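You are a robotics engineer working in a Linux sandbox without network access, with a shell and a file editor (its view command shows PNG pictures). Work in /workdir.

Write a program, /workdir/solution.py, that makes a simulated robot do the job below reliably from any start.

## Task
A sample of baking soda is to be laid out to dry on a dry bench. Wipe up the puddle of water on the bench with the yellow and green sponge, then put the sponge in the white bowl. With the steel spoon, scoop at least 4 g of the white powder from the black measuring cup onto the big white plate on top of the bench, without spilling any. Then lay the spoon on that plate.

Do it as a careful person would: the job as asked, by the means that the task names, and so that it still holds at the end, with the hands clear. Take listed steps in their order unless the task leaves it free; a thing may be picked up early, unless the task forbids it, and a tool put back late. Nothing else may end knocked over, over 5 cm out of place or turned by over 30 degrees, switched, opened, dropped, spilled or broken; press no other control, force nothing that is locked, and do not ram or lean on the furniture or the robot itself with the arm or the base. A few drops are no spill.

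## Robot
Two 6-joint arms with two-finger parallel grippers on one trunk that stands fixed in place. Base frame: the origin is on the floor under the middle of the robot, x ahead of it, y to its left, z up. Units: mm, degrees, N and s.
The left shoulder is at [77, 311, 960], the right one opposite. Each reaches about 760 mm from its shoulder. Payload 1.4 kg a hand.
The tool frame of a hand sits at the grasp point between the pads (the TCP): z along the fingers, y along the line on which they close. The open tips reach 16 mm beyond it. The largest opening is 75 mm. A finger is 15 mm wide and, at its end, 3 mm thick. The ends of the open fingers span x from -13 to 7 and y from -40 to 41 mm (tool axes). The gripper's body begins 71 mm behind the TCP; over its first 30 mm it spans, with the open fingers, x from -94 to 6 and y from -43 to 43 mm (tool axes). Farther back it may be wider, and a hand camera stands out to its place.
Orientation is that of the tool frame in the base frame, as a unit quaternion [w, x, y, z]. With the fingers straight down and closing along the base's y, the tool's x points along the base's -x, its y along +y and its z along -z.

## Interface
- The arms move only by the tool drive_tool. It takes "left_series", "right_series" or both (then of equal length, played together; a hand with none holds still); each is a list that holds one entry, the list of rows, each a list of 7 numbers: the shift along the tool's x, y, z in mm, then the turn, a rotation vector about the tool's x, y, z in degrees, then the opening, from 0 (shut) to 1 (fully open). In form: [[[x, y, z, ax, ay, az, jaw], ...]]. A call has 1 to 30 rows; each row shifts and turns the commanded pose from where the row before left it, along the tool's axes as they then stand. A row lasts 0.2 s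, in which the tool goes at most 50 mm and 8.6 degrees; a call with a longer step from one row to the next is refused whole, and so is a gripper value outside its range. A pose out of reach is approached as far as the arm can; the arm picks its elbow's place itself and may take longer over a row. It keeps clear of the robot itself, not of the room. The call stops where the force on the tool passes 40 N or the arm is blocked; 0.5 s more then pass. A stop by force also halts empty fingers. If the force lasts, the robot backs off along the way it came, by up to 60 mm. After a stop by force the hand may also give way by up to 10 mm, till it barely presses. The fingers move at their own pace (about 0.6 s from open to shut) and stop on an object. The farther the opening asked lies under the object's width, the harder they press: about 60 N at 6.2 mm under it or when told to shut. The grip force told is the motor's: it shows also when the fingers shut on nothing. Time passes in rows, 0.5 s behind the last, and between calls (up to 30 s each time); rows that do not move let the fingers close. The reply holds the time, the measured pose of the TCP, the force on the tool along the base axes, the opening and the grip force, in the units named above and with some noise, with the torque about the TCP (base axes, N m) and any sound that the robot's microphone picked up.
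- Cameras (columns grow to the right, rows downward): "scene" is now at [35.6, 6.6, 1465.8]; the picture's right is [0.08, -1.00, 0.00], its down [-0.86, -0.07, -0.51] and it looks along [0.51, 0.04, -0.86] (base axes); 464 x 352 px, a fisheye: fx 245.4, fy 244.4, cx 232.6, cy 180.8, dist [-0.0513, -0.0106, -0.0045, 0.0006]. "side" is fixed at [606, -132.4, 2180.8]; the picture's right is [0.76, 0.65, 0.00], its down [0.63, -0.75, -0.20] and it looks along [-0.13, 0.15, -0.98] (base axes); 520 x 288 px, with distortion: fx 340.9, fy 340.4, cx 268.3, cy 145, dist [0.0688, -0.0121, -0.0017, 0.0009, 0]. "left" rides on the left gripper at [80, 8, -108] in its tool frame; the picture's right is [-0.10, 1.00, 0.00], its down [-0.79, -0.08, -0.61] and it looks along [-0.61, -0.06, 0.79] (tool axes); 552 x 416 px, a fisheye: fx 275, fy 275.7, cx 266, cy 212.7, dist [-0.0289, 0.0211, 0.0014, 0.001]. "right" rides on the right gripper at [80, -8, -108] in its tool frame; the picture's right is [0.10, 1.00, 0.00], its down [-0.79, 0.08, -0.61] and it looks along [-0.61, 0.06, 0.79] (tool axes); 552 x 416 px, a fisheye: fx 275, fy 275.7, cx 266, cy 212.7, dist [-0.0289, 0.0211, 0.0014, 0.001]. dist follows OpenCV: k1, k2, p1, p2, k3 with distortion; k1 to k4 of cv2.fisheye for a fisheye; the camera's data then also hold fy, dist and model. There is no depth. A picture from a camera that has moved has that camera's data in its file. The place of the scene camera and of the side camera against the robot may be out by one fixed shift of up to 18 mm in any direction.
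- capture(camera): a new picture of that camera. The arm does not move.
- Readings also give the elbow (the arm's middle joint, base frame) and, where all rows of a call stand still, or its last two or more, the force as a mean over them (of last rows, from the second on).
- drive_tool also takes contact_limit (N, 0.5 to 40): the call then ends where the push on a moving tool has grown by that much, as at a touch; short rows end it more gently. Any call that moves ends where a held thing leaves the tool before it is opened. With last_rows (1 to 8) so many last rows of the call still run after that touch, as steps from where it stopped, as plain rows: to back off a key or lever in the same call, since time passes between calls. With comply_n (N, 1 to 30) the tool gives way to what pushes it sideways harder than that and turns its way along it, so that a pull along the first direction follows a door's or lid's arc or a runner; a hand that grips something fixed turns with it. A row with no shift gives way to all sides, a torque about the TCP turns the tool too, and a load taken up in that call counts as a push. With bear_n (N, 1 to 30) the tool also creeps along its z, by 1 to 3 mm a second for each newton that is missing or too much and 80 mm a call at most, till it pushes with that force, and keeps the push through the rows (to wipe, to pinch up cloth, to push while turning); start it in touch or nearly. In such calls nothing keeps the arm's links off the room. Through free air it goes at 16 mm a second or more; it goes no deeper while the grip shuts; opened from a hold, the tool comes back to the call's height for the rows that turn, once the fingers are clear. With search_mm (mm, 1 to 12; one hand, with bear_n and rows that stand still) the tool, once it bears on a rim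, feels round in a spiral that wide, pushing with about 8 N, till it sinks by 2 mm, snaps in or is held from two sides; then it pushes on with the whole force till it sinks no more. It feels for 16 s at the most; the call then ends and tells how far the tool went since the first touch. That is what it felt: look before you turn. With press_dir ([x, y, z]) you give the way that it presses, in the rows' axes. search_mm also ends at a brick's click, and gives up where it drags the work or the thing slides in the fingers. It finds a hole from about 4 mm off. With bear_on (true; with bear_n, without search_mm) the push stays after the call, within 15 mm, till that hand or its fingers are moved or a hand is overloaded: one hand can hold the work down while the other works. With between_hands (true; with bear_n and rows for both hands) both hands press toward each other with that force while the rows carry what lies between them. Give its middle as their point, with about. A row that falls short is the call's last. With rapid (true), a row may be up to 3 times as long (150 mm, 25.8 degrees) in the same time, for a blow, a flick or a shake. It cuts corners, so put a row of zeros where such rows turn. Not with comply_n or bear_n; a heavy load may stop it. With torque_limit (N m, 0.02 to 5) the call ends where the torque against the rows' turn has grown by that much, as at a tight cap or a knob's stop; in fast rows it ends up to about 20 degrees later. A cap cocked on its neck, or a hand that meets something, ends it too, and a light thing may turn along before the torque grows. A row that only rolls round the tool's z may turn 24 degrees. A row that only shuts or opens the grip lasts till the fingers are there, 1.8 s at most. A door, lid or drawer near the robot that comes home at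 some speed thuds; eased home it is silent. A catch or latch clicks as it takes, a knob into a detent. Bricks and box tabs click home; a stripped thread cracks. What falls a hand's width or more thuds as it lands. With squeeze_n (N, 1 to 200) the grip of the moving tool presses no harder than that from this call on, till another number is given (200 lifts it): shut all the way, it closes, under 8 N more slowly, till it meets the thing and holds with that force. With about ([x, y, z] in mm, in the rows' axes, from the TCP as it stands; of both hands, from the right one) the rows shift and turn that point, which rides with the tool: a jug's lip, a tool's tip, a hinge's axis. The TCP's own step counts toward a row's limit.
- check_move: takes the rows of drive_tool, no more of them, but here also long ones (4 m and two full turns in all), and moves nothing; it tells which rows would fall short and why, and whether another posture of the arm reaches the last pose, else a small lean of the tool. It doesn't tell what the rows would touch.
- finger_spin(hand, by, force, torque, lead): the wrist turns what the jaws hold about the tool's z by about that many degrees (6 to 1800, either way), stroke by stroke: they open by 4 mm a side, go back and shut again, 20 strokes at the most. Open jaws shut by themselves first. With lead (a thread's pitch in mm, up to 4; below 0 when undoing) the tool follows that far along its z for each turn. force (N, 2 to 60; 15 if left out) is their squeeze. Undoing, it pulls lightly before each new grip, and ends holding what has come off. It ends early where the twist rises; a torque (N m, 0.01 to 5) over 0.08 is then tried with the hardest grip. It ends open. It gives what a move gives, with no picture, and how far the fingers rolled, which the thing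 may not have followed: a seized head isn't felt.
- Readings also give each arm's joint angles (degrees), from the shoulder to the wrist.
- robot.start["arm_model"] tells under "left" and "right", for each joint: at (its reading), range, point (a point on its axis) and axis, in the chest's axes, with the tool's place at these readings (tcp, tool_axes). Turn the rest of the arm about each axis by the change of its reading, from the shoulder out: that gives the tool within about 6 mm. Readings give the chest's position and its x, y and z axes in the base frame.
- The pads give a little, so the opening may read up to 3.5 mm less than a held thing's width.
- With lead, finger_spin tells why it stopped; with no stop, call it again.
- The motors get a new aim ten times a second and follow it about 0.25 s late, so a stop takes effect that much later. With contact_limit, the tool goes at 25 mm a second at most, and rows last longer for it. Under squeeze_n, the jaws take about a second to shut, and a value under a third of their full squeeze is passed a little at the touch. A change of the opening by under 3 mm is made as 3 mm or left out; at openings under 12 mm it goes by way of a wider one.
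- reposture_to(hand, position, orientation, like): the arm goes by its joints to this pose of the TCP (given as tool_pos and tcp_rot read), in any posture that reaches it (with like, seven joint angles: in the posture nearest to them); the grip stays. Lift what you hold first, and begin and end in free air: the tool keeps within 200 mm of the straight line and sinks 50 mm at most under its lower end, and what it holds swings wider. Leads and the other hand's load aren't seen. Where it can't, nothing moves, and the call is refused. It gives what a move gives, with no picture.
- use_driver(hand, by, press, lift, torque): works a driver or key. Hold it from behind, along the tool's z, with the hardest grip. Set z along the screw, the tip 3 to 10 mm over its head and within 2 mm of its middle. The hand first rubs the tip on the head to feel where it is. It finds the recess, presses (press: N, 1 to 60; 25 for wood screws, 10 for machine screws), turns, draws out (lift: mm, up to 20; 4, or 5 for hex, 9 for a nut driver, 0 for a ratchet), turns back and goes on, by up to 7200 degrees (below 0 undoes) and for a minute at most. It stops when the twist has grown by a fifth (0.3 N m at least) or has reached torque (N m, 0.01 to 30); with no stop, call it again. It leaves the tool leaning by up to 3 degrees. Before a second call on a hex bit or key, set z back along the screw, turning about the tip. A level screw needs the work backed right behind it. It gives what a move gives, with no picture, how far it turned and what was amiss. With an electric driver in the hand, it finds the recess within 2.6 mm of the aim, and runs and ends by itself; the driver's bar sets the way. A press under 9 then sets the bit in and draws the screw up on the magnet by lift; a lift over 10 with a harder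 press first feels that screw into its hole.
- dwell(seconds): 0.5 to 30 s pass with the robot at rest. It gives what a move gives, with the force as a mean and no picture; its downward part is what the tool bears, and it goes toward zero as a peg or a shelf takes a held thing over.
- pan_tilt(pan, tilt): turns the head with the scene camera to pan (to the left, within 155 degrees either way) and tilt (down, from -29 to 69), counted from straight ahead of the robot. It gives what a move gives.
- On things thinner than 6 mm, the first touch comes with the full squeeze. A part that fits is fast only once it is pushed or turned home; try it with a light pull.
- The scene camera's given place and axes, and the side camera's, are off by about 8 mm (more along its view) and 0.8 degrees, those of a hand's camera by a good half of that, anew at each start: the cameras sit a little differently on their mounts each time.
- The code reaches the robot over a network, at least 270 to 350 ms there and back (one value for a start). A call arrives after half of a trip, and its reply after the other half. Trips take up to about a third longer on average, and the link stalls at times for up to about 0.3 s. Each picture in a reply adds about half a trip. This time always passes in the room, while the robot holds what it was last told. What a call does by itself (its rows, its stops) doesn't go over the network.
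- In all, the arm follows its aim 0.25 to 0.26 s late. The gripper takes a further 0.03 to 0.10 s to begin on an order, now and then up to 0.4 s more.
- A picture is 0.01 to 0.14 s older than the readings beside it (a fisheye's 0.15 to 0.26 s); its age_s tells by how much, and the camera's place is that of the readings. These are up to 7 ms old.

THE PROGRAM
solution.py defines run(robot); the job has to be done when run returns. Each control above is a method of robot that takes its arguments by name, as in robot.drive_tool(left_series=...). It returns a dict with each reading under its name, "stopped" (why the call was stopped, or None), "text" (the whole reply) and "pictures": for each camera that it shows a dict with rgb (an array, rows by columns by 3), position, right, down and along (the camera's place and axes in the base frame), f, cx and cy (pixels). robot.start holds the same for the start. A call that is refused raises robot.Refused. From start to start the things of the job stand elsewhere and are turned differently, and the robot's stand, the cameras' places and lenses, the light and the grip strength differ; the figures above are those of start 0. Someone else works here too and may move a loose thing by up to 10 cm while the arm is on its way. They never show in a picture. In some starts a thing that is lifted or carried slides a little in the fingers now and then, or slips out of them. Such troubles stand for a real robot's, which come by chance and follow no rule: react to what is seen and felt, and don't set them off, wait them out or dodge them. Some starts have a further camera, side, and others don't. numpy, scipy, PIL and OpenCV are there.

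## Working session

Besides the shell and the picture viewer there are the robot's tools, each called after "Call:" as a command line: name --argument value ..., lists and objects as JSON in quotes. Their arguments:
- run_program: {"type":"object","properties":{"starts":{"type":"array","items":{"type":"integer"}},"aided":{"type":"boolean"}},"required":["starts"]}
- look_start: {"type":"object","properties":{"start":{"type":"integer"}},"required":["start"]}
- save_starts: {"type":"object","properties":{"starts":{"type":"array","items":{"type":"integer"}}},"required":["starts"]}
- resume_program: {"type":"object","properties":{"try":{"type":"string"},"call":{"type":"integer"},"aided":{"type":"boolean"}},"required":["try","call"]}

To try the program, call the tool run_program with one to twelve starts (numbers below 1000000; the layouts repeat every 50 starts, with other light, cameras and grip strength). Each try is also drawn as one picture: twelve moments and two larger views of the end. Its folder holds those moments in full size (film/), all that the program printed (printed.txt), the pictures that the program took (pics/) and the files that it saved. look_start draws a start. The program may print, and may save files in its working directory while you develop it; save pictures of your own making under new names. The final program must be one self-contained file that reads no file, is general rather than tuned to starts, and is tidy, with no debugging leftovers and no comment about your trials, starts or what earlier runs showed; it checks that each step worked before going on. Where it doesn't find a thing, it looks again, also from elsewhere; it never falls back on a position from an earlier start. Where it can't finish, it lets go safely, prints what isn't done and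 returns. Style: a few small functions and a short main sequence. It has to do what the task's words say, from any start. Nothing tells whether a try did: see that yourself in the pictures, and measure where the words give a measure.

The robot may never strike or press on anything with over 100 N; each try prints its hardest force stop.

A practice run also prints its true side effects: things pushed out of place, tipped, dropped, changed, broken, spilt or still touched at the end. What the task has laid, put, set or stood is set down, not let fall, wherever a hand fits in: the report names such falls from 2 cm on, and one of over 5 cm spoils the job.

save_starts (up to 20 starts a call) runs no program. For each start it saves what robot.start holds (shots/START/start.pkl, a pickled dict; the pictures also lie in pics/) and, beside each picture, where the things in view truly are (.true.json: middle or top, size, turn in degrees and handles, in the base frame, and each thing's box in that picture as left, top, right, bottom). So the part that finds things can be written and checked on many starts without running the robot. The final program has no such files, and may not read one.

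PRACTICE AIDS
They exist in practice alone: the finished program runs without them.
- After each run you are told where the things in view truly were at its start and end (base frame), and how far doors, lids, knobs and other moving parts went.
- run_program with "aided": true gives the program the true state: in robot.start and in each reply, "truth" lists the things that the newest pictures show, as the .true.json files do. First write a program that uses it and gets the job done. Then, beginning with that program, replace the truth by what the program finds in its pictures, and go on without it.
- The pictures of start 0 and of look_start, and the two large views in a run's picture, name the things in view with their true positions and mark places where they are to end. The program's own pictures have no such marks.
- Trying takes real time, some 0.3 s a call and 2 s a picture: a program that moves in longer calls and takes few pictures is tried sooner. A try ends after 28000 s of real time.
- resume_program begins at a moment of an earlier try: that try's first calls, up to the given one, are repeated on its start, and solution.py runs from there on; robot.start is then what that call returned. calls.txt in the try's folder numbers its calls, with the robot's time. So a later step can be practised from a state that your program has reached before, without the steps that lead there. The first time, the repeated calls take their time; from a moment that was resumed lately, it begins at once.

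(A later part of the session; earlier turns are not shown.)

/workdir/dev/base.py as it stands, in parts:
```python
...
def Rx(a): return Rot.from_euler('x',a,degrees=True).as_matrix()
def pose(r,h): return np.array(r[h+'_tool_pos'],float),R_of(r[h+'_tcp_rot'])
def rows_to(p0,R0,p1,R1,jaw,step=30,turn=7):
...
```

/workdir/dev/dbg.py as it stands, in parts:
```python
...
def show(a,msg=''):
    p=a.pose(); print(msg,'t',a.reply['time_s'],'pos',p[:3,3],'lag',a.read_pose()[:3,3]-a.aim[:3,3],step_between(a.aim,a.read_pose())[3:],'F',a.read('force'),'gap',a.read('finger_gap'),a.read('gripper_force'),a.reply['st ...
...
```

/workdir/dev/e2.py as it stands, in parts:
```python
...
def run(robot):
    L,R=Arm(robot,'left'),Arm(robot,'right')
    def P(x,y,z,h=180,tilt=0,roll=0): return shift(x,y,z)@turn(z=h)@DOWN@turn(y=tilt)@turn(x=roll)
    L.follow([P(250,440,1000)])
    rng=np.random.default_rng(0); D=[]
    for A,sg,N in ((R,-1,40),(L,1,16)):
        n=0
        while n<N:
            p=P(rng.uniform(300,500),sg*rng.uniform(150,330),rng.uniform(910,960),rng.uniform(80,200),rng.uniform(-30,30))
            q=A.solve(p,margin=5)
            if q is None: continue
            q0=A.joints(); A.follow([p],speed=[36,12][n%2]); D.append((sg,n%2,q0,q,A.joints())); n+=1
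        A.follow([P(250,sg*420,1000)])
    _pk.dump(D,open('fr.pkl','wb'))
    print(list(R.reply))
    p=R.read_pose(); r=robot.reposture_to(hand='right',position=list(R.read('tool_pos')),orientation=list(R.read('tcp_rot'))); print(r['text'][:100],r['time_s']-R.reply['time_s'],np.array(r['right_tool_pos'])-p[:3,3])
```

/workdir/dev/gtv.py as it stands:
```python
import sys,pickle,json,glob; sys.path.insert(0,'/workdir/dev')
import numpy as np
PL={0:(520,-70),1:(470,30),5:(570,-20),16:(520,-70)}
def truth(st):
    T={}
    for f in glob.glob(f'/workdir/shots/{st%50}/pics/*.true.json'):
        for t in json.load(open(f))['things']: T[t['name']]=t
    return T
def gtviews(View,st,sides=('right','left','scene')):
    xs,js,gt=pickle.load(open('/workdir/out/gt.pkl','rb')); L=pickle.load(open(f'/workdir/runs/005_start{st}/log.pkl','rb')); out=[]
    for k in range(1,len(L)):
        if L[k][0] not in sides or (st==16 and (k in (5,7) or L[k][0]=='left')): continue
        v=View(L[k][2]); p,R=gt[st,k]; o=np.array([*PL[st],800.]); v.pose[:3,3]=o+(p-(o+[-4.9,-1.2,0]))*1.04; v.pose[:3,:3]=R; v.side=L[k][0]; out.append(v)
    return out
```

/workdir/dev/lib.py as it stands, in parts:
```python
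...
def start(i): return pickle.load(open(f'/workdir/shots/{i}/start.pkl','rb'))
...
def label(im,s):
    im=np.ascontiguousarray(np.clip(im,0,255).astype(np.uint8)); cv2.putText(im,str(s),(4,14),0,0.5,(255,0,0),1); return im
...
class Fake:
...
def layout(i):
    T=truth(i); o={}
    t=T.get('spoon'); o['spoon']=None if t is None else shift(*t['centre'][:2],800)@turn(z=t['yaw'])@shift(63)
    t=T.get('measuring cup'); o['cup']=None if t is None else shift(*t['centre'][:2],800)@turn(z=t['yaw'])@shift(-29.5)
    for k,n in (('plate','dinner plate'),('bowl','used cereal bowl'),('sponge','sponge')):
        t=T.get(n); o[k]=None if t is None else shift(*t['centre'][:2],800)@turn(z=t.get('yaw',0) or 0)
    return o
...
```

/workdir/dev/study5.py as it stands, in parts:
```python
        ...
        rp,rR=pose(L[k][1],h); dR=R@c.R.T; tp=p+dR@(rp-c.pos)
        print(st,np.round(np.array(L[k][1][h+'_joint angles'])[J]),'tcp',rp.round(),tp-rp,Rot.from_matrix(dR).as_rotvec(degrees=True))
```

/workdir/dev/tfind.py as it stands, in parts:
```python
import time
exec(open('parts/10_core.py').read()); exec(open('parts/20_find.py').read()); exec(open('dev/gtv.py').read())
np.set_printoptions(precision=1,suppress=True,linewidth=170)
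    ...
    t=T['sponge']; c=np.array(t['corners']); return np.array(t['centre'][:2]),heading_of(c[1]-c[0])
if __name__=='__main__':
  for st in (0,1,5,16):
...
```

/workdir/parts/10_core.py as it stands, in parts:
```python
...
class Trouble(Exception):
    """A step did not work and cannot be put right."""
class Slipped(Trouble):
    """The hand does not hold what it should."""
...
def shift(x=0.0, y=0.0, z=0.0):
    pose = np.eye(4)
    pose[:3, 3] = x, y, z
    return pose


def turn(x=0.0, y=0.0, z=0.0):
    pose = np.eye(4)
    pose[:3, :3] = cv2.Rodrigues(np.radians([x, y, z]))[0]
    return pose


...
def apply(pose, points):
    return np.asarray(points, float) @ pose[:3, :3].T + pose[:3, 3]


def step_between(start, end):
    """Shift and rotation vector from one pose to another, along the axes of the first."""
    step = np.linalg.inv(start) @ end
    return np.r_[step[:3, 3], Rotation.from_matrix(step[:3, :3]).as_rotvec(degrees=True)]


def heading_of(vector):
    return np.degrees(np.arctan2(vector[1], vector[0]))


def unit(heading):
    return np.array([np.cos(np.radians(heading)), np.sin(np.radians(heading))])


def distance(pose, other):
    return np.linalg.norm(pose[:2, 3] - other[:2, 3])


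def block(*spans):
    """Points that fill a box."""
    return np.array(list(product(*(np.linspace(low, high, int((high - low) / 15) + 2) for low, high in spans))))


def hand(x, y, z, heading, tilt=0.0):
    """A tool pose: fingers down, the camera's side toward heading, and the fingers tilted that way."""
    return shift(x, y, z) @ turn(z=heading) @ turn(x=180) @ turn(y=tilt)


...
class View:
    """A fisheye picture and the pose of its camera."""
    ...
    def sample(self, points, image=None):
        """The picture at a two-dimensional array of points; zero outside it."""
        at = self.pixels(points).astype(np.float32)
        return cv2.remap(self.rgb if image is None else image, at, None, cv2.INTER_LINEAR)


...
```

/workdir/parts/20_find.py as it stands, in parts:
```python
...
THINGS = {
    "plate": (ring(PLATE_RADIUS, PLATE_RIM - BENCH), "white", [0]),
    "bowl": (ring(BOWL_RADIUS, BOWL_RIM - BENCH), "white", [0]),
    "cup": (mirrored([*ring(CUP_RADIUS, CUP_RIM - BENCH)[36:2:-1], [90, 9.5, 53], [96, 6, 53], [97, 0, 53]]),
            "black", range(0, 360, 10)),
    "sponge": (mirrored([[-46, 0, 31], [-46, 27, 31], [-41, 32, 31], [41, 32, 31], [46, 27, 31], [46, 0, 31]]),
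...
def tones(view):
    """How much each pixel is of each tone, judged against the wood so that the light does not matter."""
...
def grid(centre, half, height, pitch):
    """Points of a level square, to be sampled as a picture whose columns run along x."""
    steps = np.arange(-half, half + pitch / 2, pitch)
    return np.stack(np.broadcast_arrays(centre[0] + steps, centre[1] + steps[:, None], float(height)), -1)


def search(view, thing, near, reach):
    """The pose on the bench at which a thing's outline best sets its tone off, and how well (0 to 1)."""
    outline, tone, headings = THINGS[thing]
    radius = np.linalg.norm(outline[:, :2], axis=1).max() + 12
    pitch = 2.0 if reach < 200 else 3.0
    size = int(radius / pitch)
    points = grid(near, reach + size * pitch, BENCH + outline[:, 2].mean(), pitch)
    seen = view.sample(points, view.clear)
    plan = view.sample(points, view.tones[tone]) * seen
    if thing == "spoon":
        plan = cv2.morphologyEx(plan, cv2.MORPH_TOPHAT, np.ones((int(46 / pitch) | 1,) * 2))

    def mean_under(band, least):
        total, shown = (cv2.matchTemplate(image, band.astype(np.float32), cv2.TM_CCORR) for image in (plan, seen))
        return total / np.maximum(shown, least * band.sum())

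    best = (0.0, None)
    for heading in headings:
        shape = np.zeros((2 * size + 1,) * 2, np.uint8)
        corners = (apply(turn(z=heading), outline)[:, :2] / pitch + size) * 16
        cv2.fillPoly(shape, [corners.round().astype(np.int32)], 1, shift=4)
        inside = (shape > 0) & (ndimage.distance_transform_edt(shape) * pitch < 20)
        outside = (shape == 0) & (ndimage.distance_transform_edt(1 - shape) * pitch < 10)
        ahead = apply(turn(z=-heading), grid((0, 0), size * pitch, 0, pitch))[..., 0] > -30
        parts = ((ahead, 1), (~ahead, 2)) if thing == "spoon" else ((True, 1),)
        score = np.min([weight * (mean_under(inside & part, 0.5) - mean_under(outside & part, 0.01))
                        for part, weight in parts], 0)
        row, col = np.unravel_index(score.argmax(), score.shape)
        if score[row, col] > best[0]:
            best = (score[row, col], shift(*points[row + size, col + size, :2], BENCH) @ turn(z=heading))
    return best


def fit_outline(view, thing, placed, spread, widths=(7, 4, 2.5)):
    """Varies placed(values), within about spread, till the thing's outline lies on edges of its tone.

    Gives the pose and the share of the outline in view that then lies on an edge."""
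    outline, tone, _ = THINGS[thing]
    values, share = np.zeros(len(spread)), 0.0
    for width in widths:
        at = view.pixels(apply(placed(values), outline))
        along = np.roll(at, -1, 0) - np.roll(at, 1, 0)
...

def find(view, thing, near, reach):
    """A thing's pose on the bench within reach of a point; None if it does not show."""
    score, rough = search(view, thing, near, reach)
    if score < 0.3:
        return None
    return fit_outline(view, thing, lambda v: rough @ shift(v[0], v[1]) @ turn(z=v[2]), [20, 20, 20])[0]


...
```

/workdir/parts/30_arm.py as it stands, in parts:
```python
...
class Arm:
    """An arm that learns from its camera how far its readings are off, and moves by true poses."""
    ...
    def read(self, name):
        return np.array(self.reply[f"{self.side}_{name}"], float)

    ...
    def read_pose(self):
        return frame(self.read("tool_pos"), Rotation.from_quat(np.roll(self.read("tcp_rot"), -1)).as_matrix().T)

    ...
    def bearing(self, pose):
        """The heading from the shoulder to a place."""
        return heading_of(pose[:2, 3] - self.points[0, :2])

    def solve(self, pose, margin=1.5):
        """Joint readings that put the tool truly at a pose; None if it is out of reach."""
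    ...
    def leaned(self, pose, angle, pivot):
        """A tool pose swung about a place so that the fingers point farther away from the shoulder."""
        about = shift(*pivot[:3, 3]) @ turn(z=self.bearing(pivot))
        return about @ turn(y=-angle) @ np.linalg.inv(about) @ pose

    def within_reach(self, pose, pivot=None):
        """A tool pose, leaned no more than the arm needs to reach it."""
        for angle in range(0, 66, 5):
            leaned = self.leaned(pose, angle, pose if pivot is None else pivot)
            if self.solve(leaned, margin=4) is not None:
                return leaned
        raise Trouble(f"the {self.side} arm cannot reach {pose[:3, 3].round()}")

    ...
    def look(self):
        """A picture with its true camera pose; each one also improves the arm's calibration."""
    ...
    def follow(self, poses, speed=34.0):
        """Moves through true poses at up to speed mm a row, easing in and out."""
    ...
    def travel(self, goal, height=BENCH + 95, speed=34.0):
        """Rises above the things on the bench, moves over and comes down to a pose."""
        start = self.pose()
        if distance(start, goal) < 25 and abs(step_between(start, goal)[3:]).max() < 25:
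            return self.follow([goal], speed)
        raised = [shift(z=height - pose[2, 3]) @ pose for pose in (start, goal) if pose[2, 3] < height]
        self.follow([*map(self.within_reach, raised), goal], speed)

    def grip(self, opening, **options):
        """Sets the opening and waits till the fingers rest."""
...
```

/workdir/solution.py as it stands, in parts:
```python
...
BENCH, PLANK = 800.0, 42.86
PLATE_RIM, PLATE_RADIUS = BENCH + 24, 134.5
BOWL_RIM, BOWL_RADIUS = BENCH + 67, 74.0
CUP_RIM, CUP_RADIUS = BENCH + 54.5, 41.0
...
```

View /workdir/out/a.png

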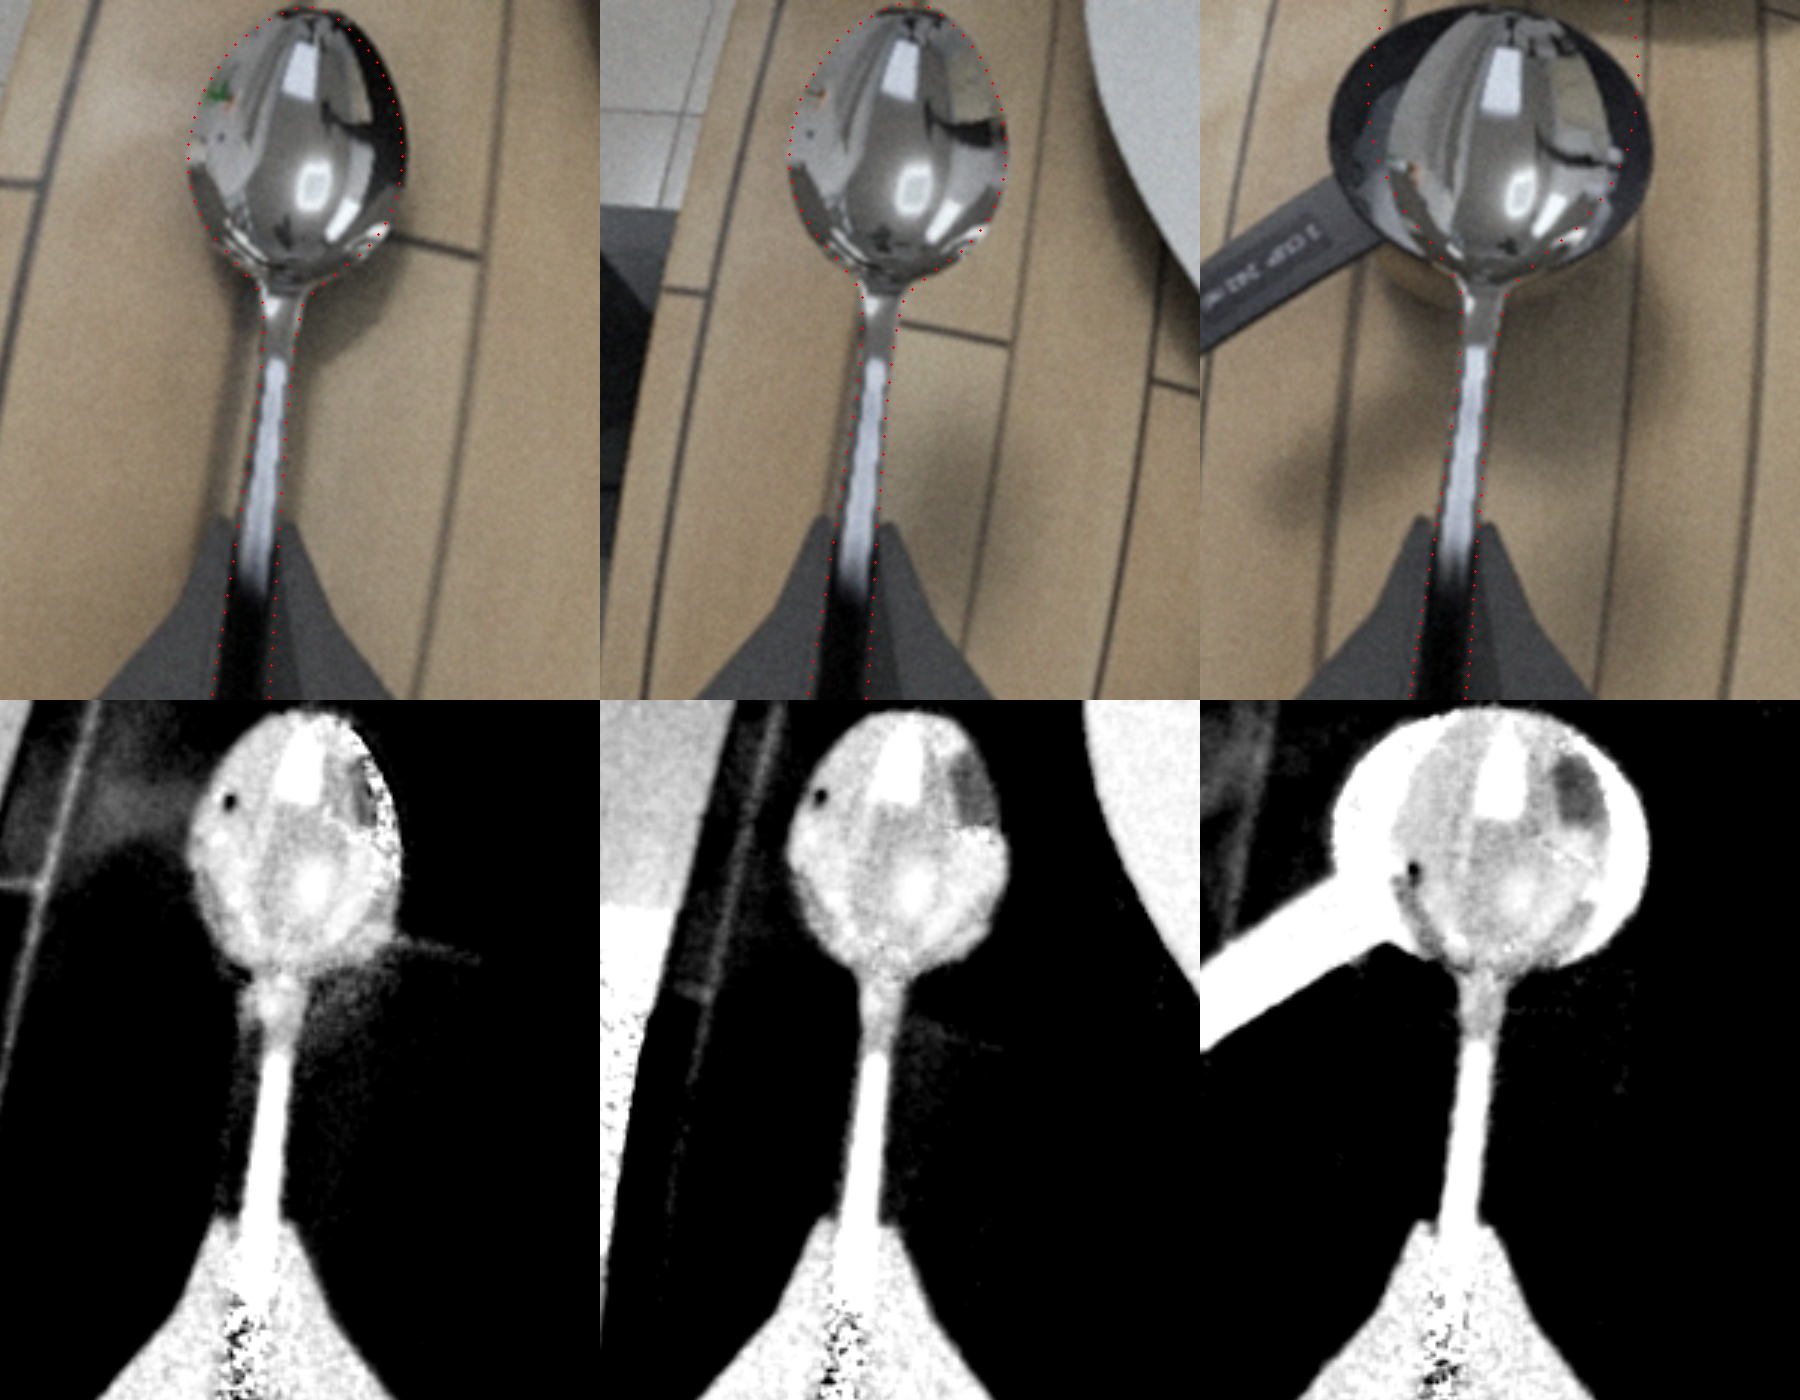

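```bash
cd /workdir && python - <<'E'
s=open('parts/20_find.py').read()
i=s.index('def search('); j=s.index('def fit_outline(')
s=s[:i]+'''def search(view, thing, near, reach):
    """The pose on the bench at which a thing's outline best sets its tone off, and how well (0 to 1).

    Of two places that fit alike, it takes the one closer to near."""
    outline, tone, headings = THINGS[thing]
    pitch = 2.0 if reach < 200 else 3.0
    size = int((np.linalg.norm(outline[:, :2], axis=1).max() + 12) / pitch)
    points = grid(near, reach + size * pitch, BENCH + outline[:, 2].mean(), pitch)
    seen = view.sample(points, view.clear)
    plan = body = view.sample(points, view.tones[tone]) * seen
    if thing == "spoon":
        body = cv2.morphologyEx(plan, cv2.MORPH_TOPHAT, np.ones((int(46 / pitch) | 1,) * 2))
    centres = points[size:-size, size:-size, :2]
    remoteness = np.linalg.norm(centres - near, axis=-1) / 2500

    def mean_under(image, band, least):
        total, shown = (cv2.matchTemplate(each, band.astype(np.float32), cv2.TM_CCORR) for each in (image, seen))
        return total / np.maximum(shown, least * band.sum())

    found = []
    for heading in headings:
        shape = np.zeros((2 * size + 1,) * 2, np.uint8)
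        corners = (apply(turn(z=heading), outline)[:, :2] / pitch + size) * 16
        cv2.fillPoly(shape, [corners.round().astype(np.int32)], 1, shift=4)
        inside = (shape > 0) & (ndimage.distance_transform_edt(shape) * pitch < 20)
        outside = (shape == 0) & (ndimage.distance_transform_edt(1 - shape) * pitch < 12)
        ahead = apply(turn(z=-heading), grid((0, 0), size * pitch, 0, pitch))[..., 0] > -30
        parts = ((ahead, 1), (~ahead, 1.5)) if thing == "spoon" else ((True, 1),)
        score = np.min([weight * (mean_under(body, inside & part, 0.45) - mean_under(plan, outside & part, 0.01))
                        for part, weight in parts], 0)
        at = np.unravel_index((score - remoteness).argmax(), score.shape)
        found.append((score[at] - remoteness[at], score[at], shift(*centres[at], BENCH) @ turn(z=heading)))
    return max(found, key=lambda each: each[0])[1:]


'''+s[j:]
i=s.index('def find(')
s=s[:i]+'''def find(view, thing, near, reach=140):
    """A thing's pose on the bench within reach of a place; None if it does not show."""
    score, rough = search(view, thing, near[:2, 3], reach)
    pose, share = fit_outline(view, thing, lambda v: rough @ shift(v[0], v[1]) @ turn(z=v[2]), [20, 20, 20])
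    return pose if score > 0.3 and share > 0.5 else None


def spoon_in_hand(view, tool, held):
    """The spoon's pose in the tool's frame, after it may have slid or tipped; None if it does not show clearly."""
    def placed(start):
        return lambda v: tool @ shift(*v[:3]) @ turn(*v[3:]) @ start

    fits = [fit_outline(view, "spoon", placed(turn(y=-pitch) @ held @ shift(slide)), [8, 1.5, 3, 1.5, 8, 1.5],
                        (12, 7, 4, 2.5)) for pitch, slide in product((0, 12, -12, 24), (0, 12, -12))]
    pose, share = max(fits, key=lambda fit: round(fit[1] * 20))
    return np.linalg.inv(tool) @ pose if share > 0.72 else None


def wetness(view, near, reach):
    """Points of the bench and how much greyer each is than the same plank to both sides; NaN where hidden."""
    points = grid(near[:2, 3], reach, BENCH, 2.0)
    warmth, light = (view.sample(points, view.tones[tone]) for tone in ("warmth", "light"))
    bare = (view.sample(points, view.clear) > 0.9) & (abs(warmth) < 0.24) & (light > -0.7)
    bare = ndimage.binary_erosion(ndimage.binary_closing(bare), iterations=4)
    smooth = ndimage.gaussian_filter(warmth * bare, 1.5) / np.maximum(ndimage.gaussian_filter(1.0 * bare, 1.5), 0.01)
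    dry = ndimage.grey_closing(np.where(bare, smooth, -1), (65, 1))
    return points, np.where(bare, dry - smooth, np.nan)


def find_puddle(view, near, reach):
    """The points of the bench that the puddle covers; None if no broad wet patch shows."""
    points, wet = wetness(view, near, reach)
    wet = np.nan_to_num(wet)
    broad = ndimage.minimum_filter(ndimage.gaussian_filter(wet, 2), 15)
    middle = np.unravel_index(broad.argmax(), broad.shape)
    if broad[middle] < 0.025:
        return None
    patches = ndimage.label(ndimage.binary_opening(wet > 0.5 * broad[middle], iterations=2))[0]
    return points[patches == patches[middle]] if patches[middle] else None
'''
open('parts/20_find.py','w').write(s)
E
cat > parts/40_job.py <<'E'


# ---------------------------------------------------------------- the job

# The room that the hand takes up, in the tool's frame: fingertips, fingers, body, camera and wrist.
HAND = np.vstack([block((-13, 7), (-20, 20), (0, 14)), block((-45, 6), (-35, 35), (-35, -30)),
                  block((-94, 6), (-43, 43), (-101, -71)), block((62, 98), (-26, 26), (-126, -90)),
                  block((-90, 0), (-45, 45), (-200, -120))])
# The room that things take up, as upright cylinders: place along the thing's x, radius and top.
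CYLINDERS = {"plate": [(0, PLATE_RADIUS, PLATE_RIM)], "bowl": [(0, BOWL_RADIUS, BOWL_RIM)],
             "cup": [(0, CUP_RADIUS, CUP_RIM), (52, 12, CUP_RIM), (70, 12, CUP_RIM), (86, 12, CUP_RIM)]}
# How each tool is gripped: opening on the way down, squeeze in N, and the least and most it then measures.
GRIPS = {"sponge": (75, 9, 25, 68), "spoon": (34, 200, 3.5, 16)}
SPOON_TIP = shift(31.3, 0, 14)
# The way of the spoon's tip through the cup: ahead of its middle, above the bench, and the spoon's pitch.
SCOOP = [(12, 72, 30), (6, 52, 48), (3, 30, 58), (8, 19, 53), (18, 14, 44), (27, 16, 36), (29, 24, 29),
         (29, 34, 22), (29, 45, 16), (28, 57, 10), (27, 68, 4), (25, 78, -3), (22, 86, -8)]
LEAST_GRAMS = 4.0


class Job:
    """The two arms, the places where things were last seen, and the steps of the job."""

    def __init__(self, robot):
        self.robot, self.places = robot, {}
        self.arms = [Arm(robot, "left"), Arm(robot, "right")]

    # ------------------------------------------------------------ looking

    def park(self, arm):
        arm.travel(hand(250, 1.42 * arm.points[0, 1], BENCH + 200, 180))

    def survey(self, things, pan=0):
        """Notes roughly where the head's camera sees things, with the hands out of its way."""
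        for arm in self.arms:
            if arm.held is None:
                self.park(arm)
        self.robot.pan_tilt(pan=pan, tilt=55)
        view = View(self.robot.capture(camera="scene")["pictures"]["scene"])
        for thing in things:
            if thing == "puddle":
                wet = find_puddle(view, shift(400), 450)
                score, pose = (0, None) if wet is None else (1, shift(*wet.mean(0)))
            else:
                score, pose = search(view, thing, (350, 0), 480)
            if score > 0.15:
                self.places[thing] = pose

    def leads(self, arm, thing):
        """Places to look for a thing: where it was, where the head sees it now, then all over the bench."""
        for pan in (None, 0, np.sign(arm.points[0, 1]) * 25):
            if pan is not None:
                self.survey([thing], float(pan))
            if thing in self.places:
                yield self.places.pop(thing)
        for y, x in product(arm.points[0, 1] * np.array([0.9, 0.3, 1.4, -0.2]), (340, 520)):
            yield shift(x, y, BENCH)

    def look_at(self, arm, place, away=130):
        """A picture from above a place, past the fingers and what they hold."""
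        aside = 0 if arm.held is None else 115 * np.sign(arm.points[0, 1])
        above = hand(*place[:2, 3], BENCH + 20, arm.bearing(place) + 180) @ shift(-18, aside, -away)
        arm.travel(arm.within_reach(above, shift(*place[:2, 3], BENCH + 20)))
        return arm.look()

    def locate(self, arm, thing):
        """Finds a thing with an arm's own camera, so that the arm's errors cancel out."""
        for place in self.leads(arm, thing):
            for _ in range(3):
                before, view = place, self.look_at(arm, place, 240 if thing == "plate" else 140)
                if thing == "puddle":
                    self.puddle = find_puddle(view, place, 200)
                    place = None if self.puddle is None else shift(*self.puddle.mean(0))
                else:
                    place = find(view, thing, place)
                if place is None:
                    break
                if distance(place, before) < 45:
                    self.places[thing] = place
                    return
        raise Trouble(f"the {thing} is nowhere to be seen")

    def approach(self, arm, thing, plan, speed=34.0, slack=6):
        """Goes to the first pose of a plan and looks; plans anew till the thing is where it was expected."""
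        for _ in range(6):
            arm.travel(plan(arm)[0], speed=speed)
            before, place = self.places[thing], find(arm.look(), thing, self.places[thing])
            if place is None:
                self.locate(arm, thing)
                continue
            self.places[thing] = place
            if distance(place, before) < slack:
                return plan(arm)
        raise Trouble(f"the {thing} does not stay in one place")

    # ------------------------------------------------------------ planning

    def clearance(self, points, apart_from=None):
        """How near points come to the crockery."""
        gaps = [np.inf]
        for thing in CYLINDERS.keys() & self.places.keys() - {apart_from}:
            for along, radius, top in CYLINDERS[thing]:
                across = np.linalg.norm(points[:, :2] - apply(self.places[thing], [along, 0, 0])[:2], axis=1)
                gaps.append(np.hypot(np.maximum(across - radius, 0), np.maximum(points[:, 2] - top, 0)).min())
        return min(gaps)

    def choose(self, arm, paths, purpose, inside=None):
        """The first of several paths that the arm can follow with room to spare, or else with little room."""
        tight = None
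        for path in paths:
            room = self.clearance(np.vstack([apply(pose, HAND) for pose in path]), inside)
            if room > (3 if tight is None else 10) and all(arm.solve(pose, 3) is not None for pose in path):
                if room > 10:
                    return path
                tight = path
        if tight is None:
            raise Trouble(f"the {arm.side} arm has no way to {purpose}")
        return tight

    def spoon_at(self, arm, tip, lean=0):
        """The tool pose that puts the tip of the held spoon at a pose."""
        return arm.leaned(tip @ np.linalg.inv(arm.held @ SPOON_TIP), lean, tip)

    def plan_sponge_grasp(self, arm):
        place = self.places["sponge"]
        paths = ([arm.leaned(place @ hand(0, 0, 26, flip, tilt), lean, place @ shift(z=26))]
                 for lean, tilt, flip in product((0, 7, 14, 21, 28), (-28, -14, 0, 14), (0, 180)))
        grasp, = self.choose(arm, paths, "grasp the sponge")
        return arm.within_reach(shift(z=50) @ grasp), grasp

    def plan_spoon_grasp(self, arm):
        paths = ([self.places["spoon"] @ hand(-80, 0, 17 + tilt / 15, 0, tilt)] for tilt in (30, 20, 10, 38, 0, -10))
        grasp, = self.choose(arm, paths, "grasp the spoon")
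        return arm.within_reach(shift(z=45) @ grasp), grasp

    def plan_bowl(self, arm):
        bowl = self.places["bowl"]
        sponge = shift(*bowl[:2, 3], BENCH + 27) @ turn(z=arm.bearing(bowl) + 180)
        goal = arm.within_reach(self.sponge_at(arm, sponge))
        return arm.within_reach(shift(z=70) @ goal), goal

    def sponge_at(self, arm, place):
        """The tool pose that holds the sponge flat on a place, with the camera toward that place's x."""
        return place @ hand(0, 0, 26, 0, np.degrees(np.arcsin(-arm.held[0, 2] * -1)))

    def plan_scoop(self, arm):
        cup = shift(*self.places["cup"][:3, 3]) @ turn(z=arm.bearing(self.places["cup"]))
        paths = ([self.spoon_at(arm, cup @ turn(z=aside) @ shift(x, 0, z) @ turn(y=pitch), lean * (0.4 + pitch / 100))
                  for x, z, pitch in SCOOP]
                 for lean, aside in product((0, 5, 10, 15, 20, 25), (85, 95, 75, 105, 115, 125)))
        return self.choose(arm, paths, "scoop")

    def plan_tipping(self, arm):
        plate = shift(*self.places["plate"][:3, 3]) @ turn(z=arm.bearing(self.places["plate"]))
        paths = ([self.spoon_at(arm, plate @ shift(x, 0, z) @ turn(z=first + part * (last - first)) @ turn(y=pitch),
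                                lean * (0.35 + 0.65 * part))
                  for x, z, pitch, part in ((0, 86, -8, 0), (15, 45, 20, 0.2), (24, 24, 50, 0.6), (24, 22, 84, 1))]
                 for lean, first, last in product((0, 12, 24, 36, 48), (70, 60, 80), (110, 125, 140)))
        return self.choose(arm, paths, "tip the spoon")

    def plan_laying(self, arm):
        plate = shift(*self.places["plate"][:3, 3]) @ turn(z=arm.bearing(self.places["plate"]))
        choices = product((7, 12, 17), (0, 8, 16, 24), (80, 70, 90, 60, 100, 110, 120))
        paths = ([self.spoon_at(arm, plate @ shift(-22) @ turn(z=aside) @ shift(38, 0, 8) @ turn(y=pitch) @ SPOON_TIP,
                                lean)] for pitch, lean, aside in sorted(choices, key=lambda c: 2 * c[0] + c[1]))
        goal, = self.choose(arm, paths, "lay the spoon down", inside="plate")
        return arm.within_reach(shift(z=60) @ goal), goal

    # ------------------------------------------------------------ steps

    def pick_up(self, arm, thing, plan):
        opening, squeeze, least, most = GRIPS[thing]
        self.locate(arm, thing)
        arm.grip(opening)
        above, grasp = self.approach(arm, thing, plan)
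        arm.follow([shift(z=25) @ grasp if arm.solve(shift(z=25) @ grasp) is not None else above, grasp], 12)
        width = arm.grip(0, squeeze_n=squeeze)
        if not least < width < most:
            raise Slipped(f"the fingers missed the {thing}")
        arm.held, arm.held_width = np.linalg.inv(arm.pose()) @ self.places[thing], width
        arm.follow([above], 12)

    def let_go(self, arm, opening):
        arm.held = None
        arm.grip(opening, squeeze_n=200)
        arm.follow([arm.within_reach(shift(z=65) @ arm.pose())], 15)

    def wipe(self, arm):
        """Strokes along the planks, over the puddle and a little beyond, till the bench looks dry."""
        low, high = self.puddle.min(0), self.puddle.max(0)
        lanes = np.linspace(low[0] + 24, max(high[0] - 24, low[0] + 25), int((high[0] - low[0]) / 50) + 1)
        sponge = block((-48, 48), (-33, 33), (0, 30))
        for depth in (5, 6, 7, 8):
            path = []
            for number, x in enumerate([*lanes, *lanes[::-1]]):
                places = [shift(x, y, BENCH - depth) @ turn(z=180) for y in np.arange(low[1] - 25, high[1] + 35, 10)]
                places = [place for place in places if self.clearance(apply(place, sponge)) > 10]
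                path += [self.sponge_at(arm, place) for place in (places if number % 2 else places[::-1])]
            if not path:
                break
            arm.travel(shift(z=25) @ path[0], BENCH + 70)
            arm.follow(path, 12)
            arm.follow([shift(z=30) @ path[-1]], 12)
            if self.is_dry(self.look_at(arm, self.places["puddle"], 70)):
                return
        raise Trouble("the bench is still wet")

    def is_dry(self, view):
        points, wet = wetness(view, self.places["puddle"], 130)
        near = np.all((points >= self.puddle.min(0) - 10) & (points <= self.puddle.max(0) + 10), -1)
        print("dry?", np.mean(np.isnan(wet[near])), np.nanpercentile(wet[near], [50, 90, 98, 100]) * 100)
        return np.mean(wet[near] < 0.04) > 0.9

    def put_in_bowl(self, arm):
        above, goal = self.approach(arm, "bowl", self.plan_bowl, slack=10)
        arm.follow([above, goal], 10)
        self.let_go(arm, 70)
        view = self.look_at(arm, self.places["bowl"])
        green = view.sample(grid(self.places["bowl"][:2, 3], 30, BENCH + 55, 3), view.tones["green"]).mean()
        print("green", green)
        if green < 0.3:
            raise Trouble("the sponge is not in the bowl")

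    def sight_cup(self, arm):
        """Looks at the cup and at the spoon in the fingers, which shows only against bare wood."""
        for _ in range(3):
            cup, entry = self.places["cup"], self.plan_scoop(arm)[-1] @ arm.held
            over = shift(*cup[:3, 3]) @ turn(z=heading_of(entry[:2, 0]))
            spots = [over @ shift(*90 * unit(angle), 0) for angle in (90, -90, 55, -55)]
            for spot in sorted(spots, key=lambda spot: -min(self.clearance(spot[None, :3, 3]), 40)):
                arm.travel(arm.within_reach(self.spoon_at(arm, spot @ shift(10, 0, 95))))
                view = arm.look()
                held, place = spoon_in_hand(view, arm.pose(), arm.held), find(view, "cup", cup)
                if held is not None:
                    print("held", step_between(arm.held @ SPOON_TIP, held @ SPOON_TIP))
                    arm.held = held
                    break
            else:
                raise Trouble("the spoon does not sit right in the fingers")
            if place is None:
                self.locate(arm, "cup")
                continue
            self.places["cup"] = place
            if distance(place, cup) < 12:
                return
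        raise Trouble("the cup does not stay in one place")

    def spoon_powder(self, arm):
        self.sight_cup(arm)
        path = self.plan_scoop(arm)
        arm.follow([path[0]], 20)
        arm.follow(path[1:], 8)
        arm.look()
        path = self.approach(arm, "plate", self.plan_tipping, speed=12, slack=20)
        arm.follow(path[1:], 10)
        arm.look()
        arm.follow(path[-2::-1], 20)
        arm.look()

    def lay_spoon(self, arm):
        above, goal = self.approach(arm, "plate", self.plan_laying, slack=10)
        arm.follow([goal], 8)
        arm.look()
        self.let_go(arm, 26)
        arm.grip(75)
        self.look_at(arm, self.places["plate"], 140)

    def with_tool(self, arm, thing, plan, steps):
        """Does steps with a tool in hand, and picks it up again if it slips out."""
        for _ in range(5):
            try:
                self.pick_up(arm, thing, plan)
                while steps:
                    steps[0](arm)
                    steps.pop(0)
                return
            except Slipped as slip:
                print(f"trying again, as {slip}")
                self.let_go(arm, GRIPS[thing][0])
        raise Trouble(f"the {thing} keeps slipping")


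def run(robot):
    job = Job(robot)
    left, right = job.arms
    for arm in job.arms:
        arm.look()
    job.survey([*THINGS, "puddle"])
    for thing in ("plate", "bowl", "puddle"):
        job.locate(left, thing)
    job.with_tool(left, "sponge", job.plan_sponge_grasp, [job.wipe, job.put_in_bowl])
    job.park(left)
    for thing in ("plate", "cup"):
        job.locate(right, thing)
    job.with_tool(right, "spoon", job.plan_spoon_grasp, [job.spoon_powder, job.lay_spoon])
    job.park(right)
E
python - <<'E'
exec(open('/workdir/dev/lib.py').read())
for t in (-28,14):
    held=np.linalg.inv(hand(0,0,26,180,t)); print(t,np.degrees(np.arcsin(held[0,2])))
E
```

```text
-28 -27.999999999999996
14 14.0
```

```bash
cd /workdir && sed -i 's/np.arcsin(-arm.held\[0, 2\] \* -1)/np.arcsin(arm.held[0, 2])/' parts/40_job.py && cat > dev/sim.py <<'E'
exec(open('/workdir/dev/lib.py').read())
import time,io,contextlib,traceback
class Sim:
    def __init__(s,i,o):
        s.start=start(i); s.o=o; s.k={n:Arm(Fake(i),n) for n in ('left','right')}; s.aim={n:a.read_pose() for n,a in s.k.items()}
        s.r=dict(s.start); s.t=0; s.calls=0; s.worst={}; s.job=None; s.short=0; s.phase=''
    def pan_tilt(s,**k): return s.r
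    def drive_tool(s,**k):
        side='left' if 'left_series' in k else 'right'; rows=k[side+'_series'][0]; a=s.k[side]; assert 1<=len(rows)<=30; s.calls+=1
        arm=s.job.arms[side=='right']
        for r in rows:
            assert np.linalg.norm(r[:3])<=50 and np.linalg.norm(r[3:6])<=8.6,r
            s.aim[side]=p=s.aim[side]@shift(*r[:3])@turn(*r[3:6]); s.t+=.2
        s.t+=1
        s.r=dict(s.r); s.r['stopped']=None; s.r['time_s']=s.t
        s.r[side+'_finger_gap']=rows[-1][6]*75 or (47 if side=='left' else 8)
        return s.r
def follow_hook(sim):
    old=Arm.drive
    def drive(arm,aims,**k):
        old(arm,aims,**k)
        sim.r[arm.side+'_tool_pos']=arm.aim[:3,3]; sim.r[arm.side+'_tcp_rot']=np.roll(Rotation.from_matrix(arm.aim[:3,:3]).as_quat(),1)
        j=arm.solve(arm.aim,0)
        if j is None: raise RuntimeError('sim: end pose unreachable')
        sim.r[arm.side+'_joint angles']=np.insert(j,2,0)
        ph=[f.name for f in traceback.extract_stack() if f.name in('pick_up','wipe','put_in_bowl','sight_cup','spoon_powder','lay_spoon','park','locate')][-1]
        J=Job.__new__(Job); J.places=sim.o
        for p in aims:
            pts=apply(p,HAND); c=J.clearance(pts,{'put_in_bowl':'bowl','lay_spoon':'plate'}.get(ph)); c=min(c,pts[:,2].min()-800+10)
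            if c<sim.worst.get(ph,99): sim.worst[ph]=c
            if arm.held is not None and ph in('pick_up','sight_cup','locate'):
                pts=apply(p@arm.held,THINGS['spoon'][0] if arm.side=='right' else block((-45,45),(-30,30),(0,30))); c=min(J.clearance(pts),pts[:,2].min()-800+10)
                if c<sim.worst.get('held',99): sim.worst['held']=c
    return old,drive
Arm.FRICTION=np.zeros(6)
class V0:
    tones={'green':0}
    def sample(s,*a): return np.ones(1)
def trial(i,o,pud):
    global find,find_puddle,spoon_in_hand
    sim=Sim(i,o); old,Arm.drive=follow_hook(sim)
    Arm.look=lambda s: V0()
    find=lambda v,t,n,r=0: o[t]; find_puddle=lambda *a: pud; spoon_in_hand=lambda v,t,h: h
    def survey(job,things,pan=0):
        sim.job=job
        for a in job.arms:
            if a.held is None: job.park(a)
        job.places.update(o); job.places['puddle']=shift(*pud.mean(0))
    Job.survey=survey; Job.is_dry=lambda s,v: True
    t=time.time(); buf=io.StringIO()
    try:
        with contextlib.redirect_stdout(buf): run(sim)
        res='ok'
    except Exception as e: res=repr(e)+' '+str([f.name for f in traceback.extract_tb(e.__traceback__)][2:])
    Arm.drive=old
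    msg=[l for l in buf.getvalue().splitlines() if 'not' in l.lower() or 'again' in l]
    return res,msg,{k:round(v) for k,v in sim.worst.items() if v<10},round(sim.t),round(time.time()-t,1)
fp=find_puddle
def puddle(i,o):
    p=fp(View(start(i)['pictures']['scene']),shift(400),450)
    c=p.mean(0) if p is not None and len(p)>500 else np.array([o['plate'][0,3]-140,o['plate'][1,3]+215,800])
    return c+block((-33,33),(-43,43),(0,0))
if __name__=='__main__':
    for i in eval(sys.argv[1]):
        o=layout(i); pud=puddle(i,o); print(i,pud.mean(0)[:2].round(),*trial(i,o,pud),flush=True)
E
(python dev/sim.py "range(25)" > out/s1.txt 2>&1 & python dev/sim.py "range(25,50)" > out/s2.txt 2>&1; wait; cat out/s1.txt out/s2.txt | cut -c1-220)
```

```text
0 [382. 155.] ok [] {} 171 0.9
1 [324. 235.] ok [] {} 169 1.0
2 [306. 202.] Trouble('the right arm has no way to scoop') ['with_tool', 'spoon_powder', 'sight_cup', 'plan_scoop', 'choose'] [] {} 95 0.8
3 [364. 195.] ok [] {'spoon_powder': 8} 169 1.2
4 [333. 264.] Trouble('the right arm has no way to scoop') ['with_tool', 'spoon_powder', 'sight_cup', 'plan_scoop', 'choose'] [] {} 94 0.7
5 [434. 196.] ok [] {} 172 1.3
6 [785. 282.] Trouble('the left arm cannot reach [794. 344. 846.]') ['with_tool', 'wipe', 'travel', 'follow'] [] {} 30 0.3
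7 [362. 192.] ok [] {} 168 1.1
8 [326. 209.] Trouble('the right arm has no way to scoop') ['with_tool', 'spoon_powder', 'sight_cup', 'plan_scoop', 'choose'] [] {} 93 0.8
9 [427. 130.] Trouble('the right arm has no way to scoop') ['with_tool', 'spoon_powder', 'sight_cup', 'plan_scoop', 'choose'] [] {} 90 0.9
10 [388. 190.] Trouble('the right arm has no way to scoop') ['with_tool', 'spoon_powder', 'sight_cup', 'plan_scoop', 'choose'] [] {} 93 0.8
11 [432. 207.] Trouble('the right arm has no way to tip the spoon') ['with_tool', 'spoon_powder', 'approach', 'plan_tipping', 'choose'] [] {} 115 1.0
12 [422. 223.] Trouble('the right arm has no way to scoop') ['with_tool', 'spoon_powder', 'sight_cup', 'plan_scoop', 'choose'] [] {} 92 1.0
13 [432. 262.] ok [] {'spoon_powder': 6} 172 1.9
14 [381. 157.] ok [] {} 172 1.1
15 [389. 258.] Trouble('the right arm has no way to grasp the spoon') ['with_tool', 'pick_up', 'approach', 'plan_spoon_grasp', 'choose'] [] {} 79 0.5
16 [389. 148.] ok [] {} 171 1.0
17 [329. 194.] ok [] {} 171 1.1
18 [366. 192.] ok [] {'spoon_powder': 5} 175 1.5
19 [327. 147.] ok [] {} 173 0.9
20 [327. 137.] ok [] {} 166 0.9
21 [322. 209.] Trouble('the right arm has no way to scoop') ['with_tool', 'spoon_powder', 'sight_cup', 'plan_scoop', 'choose'] [] {} 93 0.7
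22 [370. 209.] Trouble('the right arm has no way to scoop') ['with_tool', 'spoon_powder', 'sight_cup', 'plan_scoop', 'choose'] [] {} 91 0.7
23 [431. 201.] Trouble('the right arm has no way to tip the spoon') ['with_tool', 'spoon_powder', 'approach', 'plan_tipping', 'choose'] [] {'held': -10, 'sight_cup': 0} 123 1.3
24 [431. 186.] ok [] {} 174 1.4
25 [387. 237.] Trouble('the right arm has no way to tip the spoon') ['with_tool', 'spoon_powder', 'approach', 'plan_tipping', 'choose'] [] {'held': 0, 'sight_cup': 0} 120 1.0
26 [384. 198.] ok [] {} 172 1.1
27 [317. 200.] ok [] {} 172 0.9
28 [336. 150.] ok [] {} 171 0.8
29 [431. 241.] Trouble('the right arm has no way to scoop') ['with_tool', 'spoon_powder', 'sight_cup', 'plan_scoop', 'choose'] [] {} 91 0.9
30 [435. 191.] ok [] {} 174 1.3
31 [417. 187.] Trouble('the right arm has no way to scoop') ['with_tool', 'spoon_powder', 'sight_cup', 'plan_scoop', 'choose'] [] {} 94 0.9
32 [365. 189.] ok [] {} 172 1.1
33 [357. 248.] ok [] {} 174 1.2
34 [384. 250.] ok [] {'spoon_powder': 7} 170 1.8
35 [420. 227.] Trouble('the right arm has no way to tip the spoon') ['with_tool', 'spoon_powder', 'approach', 'plan_tipping', 'choose'] [] {} 120 1.1
36 [317. 208.] Trouble('the right arm has no way to scoop') ['with_tool', 'spoon_powder', 'sight_cup', 'plan_scoop', 'choose'] [] {} 93 0.7
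37 [378. 191.] ok [] {'spoon_powder': 5} 167 1.4
38 [387. 197.] ok [] {} 173 1.0
39 [398. 200.] Trouble('the right arm has no way to tip the spoon') ['with_tool', 'spoon_powder', 'approach', 'plan_tipping', 'choose'] [] {'held': 0, 'sight_cup': 0} 121 1.1
40 [425. 197.] Trouble('the right arm has no way to tip the spoon') ['with_tool', 'spoon_powder', 'approach', 'plan_tipping', 'choose'] [] {} 121 1.2
41 [410. 206.] Trouble('the right arm has no way to scoop') ['with_tool', 'spoon_powder', 'sight_cup', 'plan_scoop', 'choose'] [] {} 93 0.9
42 [338. 146.] ok [] {} 172 0.8
43 [376. 199.] ok [] {'spoon_powder': 5} 168 1.2
44 [342. 190.] ok [] {'sight_cup': 8} 172 0.9
45 [321. 261.] ok [] {'held': 8} 171 0.9
46 [351. 142.] ok [] {} 174 0.9
47 [324. 190.] ok [] {} 167 0.9
48 [365. 219.] ok [] {} 173 1.2
49 [337. 150.] ok [] {} 173 0.8
```

```bash
cd /workdir && cat > dev/t3.py <<'E'
exec(open('/workdir/dev/lib.py').read())
for i in (2,8,12):
    o=layout(i); J=Job(Fake(i)); J.places=o; arm=J.arms[1]
    _,g=J.plan_spoon_grasp(arm); arm.held=np.linalg.inv(g)@o['spoon']
    cup=shift(*o['cup'][:3,3])@turn(z=arm.bearing(o['cup']))
    print(i,'tilt',np.degrees(np.arcsin(arm.held[0,2])),'handle rel',(heading_of(o['cup'][:2,0])-arm.bearing(o['cup']))%360)
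    for lean in (0,10):
      for aside in (65,75,85,95,105,115,125):
        path=[J.spoon_at(arm,cup@turn(z=aside)@shift(x,0,z)@turn(y=p),lean*(0.4+p/100)) for x,z,p in SCOOP]
        print(lean,aside,''.join(str(int(arm.solve(p,3) is not None)) for p in path),[round(J.clearance(apply(p,HAND))) for p in path])
E
python dev/t3.py
```

```text
2 tilt 29.999999999999996 handle rel 248.6342829478017
0 65 1101111111111 [63, 68, 57, 41, 25, 16, 14, 10, 9, 9, 8, 4, 2]
0 75 1111111111111 [63, 68, 57, 41, 25, 16, 14, 10, 9, 9, 8, 4, 2]
0 85 1111111111111 [63, 68, 57, 41, 25, 16, 14, 10, 9, 9, 8, 4, 2]
0 95 1111111111000 [64, 68, 57, 41, 25, 16, 14, 12, 12, 13, 13, 11, 11]
0 105 0111111100000 [66, 69, 57, 41, 26, 17, 16, 17, 18, 21, 22, 21, 22]
0 115 0111111000000 [70, 71, 58, 43, 29, 21, 22, 24, 27, 30, 31, 31, 32]
0 125 0111110000000 [72, 71, 58, 43, 29, 22, 23, 26, 29, 33, 35, 35, 37]
10 65 1101111111111 [57, 62, 52, 36, 20, 11, 8, 5, 4, 4, 3, 0, 0]
10 75 1111111111111 [58, 62, 52, 36, 20, 12, 8, 4, 4, 4, 4, 0, 0]
10 85 1111111111111 [59, 63, 52, 36, 20, 12, 9, 6, 6, 6, 5, 2, 0]
10 95 1111111111100 [61, 65, 53, 37, 22, 13, 11, 9, 10, 12, 12, 11, 11]
10 105 1111111110000 [64, 67, 55, 39, 24, 15, 14, 14, 17, 20, 22, 22, 22]
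10 115 1111111100000 [69, 70, 57, 41, 27, 19, 20, 23, 26, 30, 32, 32, 33]
10 125 1111111100000 [75, 73, 59, 44, 31, 24, 24, 27, 31, 34, 37, 37, 38]
8 tilt 29.999999999999996 handle rel 256.29443196188384
0 65 1101111111111 [63, 68, 57, 41, 25, 16, 14, 10, 9, 9, 8, 4, 2]
0 75 1111111111111 [63, 68, 57, 41, 25, 16, 14, 10, 9, 9, 8, 4, 2]
0 85 1111111111111 [63, 68, 57, 41, 25, 16, 14, 10, 9, 9, 8, 4, 2]
0 95 1111111111100 [63, 68, 57, 41, 25, 16, 14, 10, 9, 9, 8, 4, 2]
0 105 1111111110000 [64, 68, 57, 41, 25, 16, 14, 13, 14, 16, 16, 14, 13]
0 115 0111111100000 [66, 69, 57, 41, 26, 18, 17, 19, 20, 23, 24, 23, 24]
0 125 0111111000000 [71, 71, 58, 43, 29, 22, 23, 26, 29, 32, 34, 34, 34]
10 65 1101111111111 [59, 64, 53, 37, 21, 11, 8, 5, 4, 5, 4, 1, 0]
10 75 1111111111111 [59, 64, 53, 37, 21, 12, 9, 5, 5, 5, 5, 1, 0]
10 85 1111111111111 [59, 64, 53, 38, 22, 13, 9, 6, 5, 6, 5, 2, 0]
10 95 1111111111110 [61, 65, 53, 37, 22, 13, 11, 8, 7, 8, 7, 3, 1]
10 105 1111111111000 [63, 67, 55, 39, 24, 15, 13, 12, 13, 15, 16, 15, 14]
10 115 1111111110000 [67, 69, 57, 41, 26, 17, 16, 17, 20, 23, 25, 24, 25]
10 125 1111111100000 [72, 72, 58, 43, 29, 21, 22, 25, 29, 33, 35, 35, 36]
12 tilt 10.000000000000002 handle rel 276.77503825552384
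0 65 0000000111111 [62, 68, 57, 41, 24, 15, 12, 12, 13, 15, 16, 15, 15]
0 75 0000000011111 [61, 67, 57, 41, 24, 14, 11, 9, 10, 11, 11, 7, 6]
0 85 0000000000000 [61, 67, 57, 41, 24, 14, 11, 9, 10, 11, 10, 5, 2]
0 95 0000000000000 [61, 67, 57, 41, 24, 14, 11, 9, 10, 11, 10, 5, 2]
0 105 0011100000000 [61, 67, 57, 41, 24, 14, 11, 9, 10, 11, 10, 5, 2]
0 115 0111100000000 [61, 67, 57, 41, 24, 14, 11, 9, 10, 11, 10, 6, 5]
0 125 0111110000000 [61, 67, 57, 41, 24, 14, 11, 10, 11, 13, 14, 12, 12]
10 65 1000011111111 [61, 67, 57, 41, 25, 16, 13, 12, 13, 14, 14, 13, 14]
10 75 1000111111111 [60, 67, 57, 40, 23, 13, 10, 8, 9, 10, 10, 6, 5]
10 85 1111111111100 [60, 67, 57, 40, 24, 13, 10, 8, 9, 11, 9, 5, 3]
10 95 1111111110000 [60, 67, 57, 41, 24, 14, 11, 9, 10, 11, 10, 5, 3]
10 105 1111111100000 [61, 67, 57, 41, 25, 15, 12, 9, 10, 12, 10, 5, 3]
10 115 0111111000000 [63, 68, 58, 41, 25, 16, 13, 11, 12, 13, 12, 8, 7]
10 125 0111111000000 [65, 70, 59, 43, 27, 18, 15, 13, 14, 16, 16, 14, 14]
```

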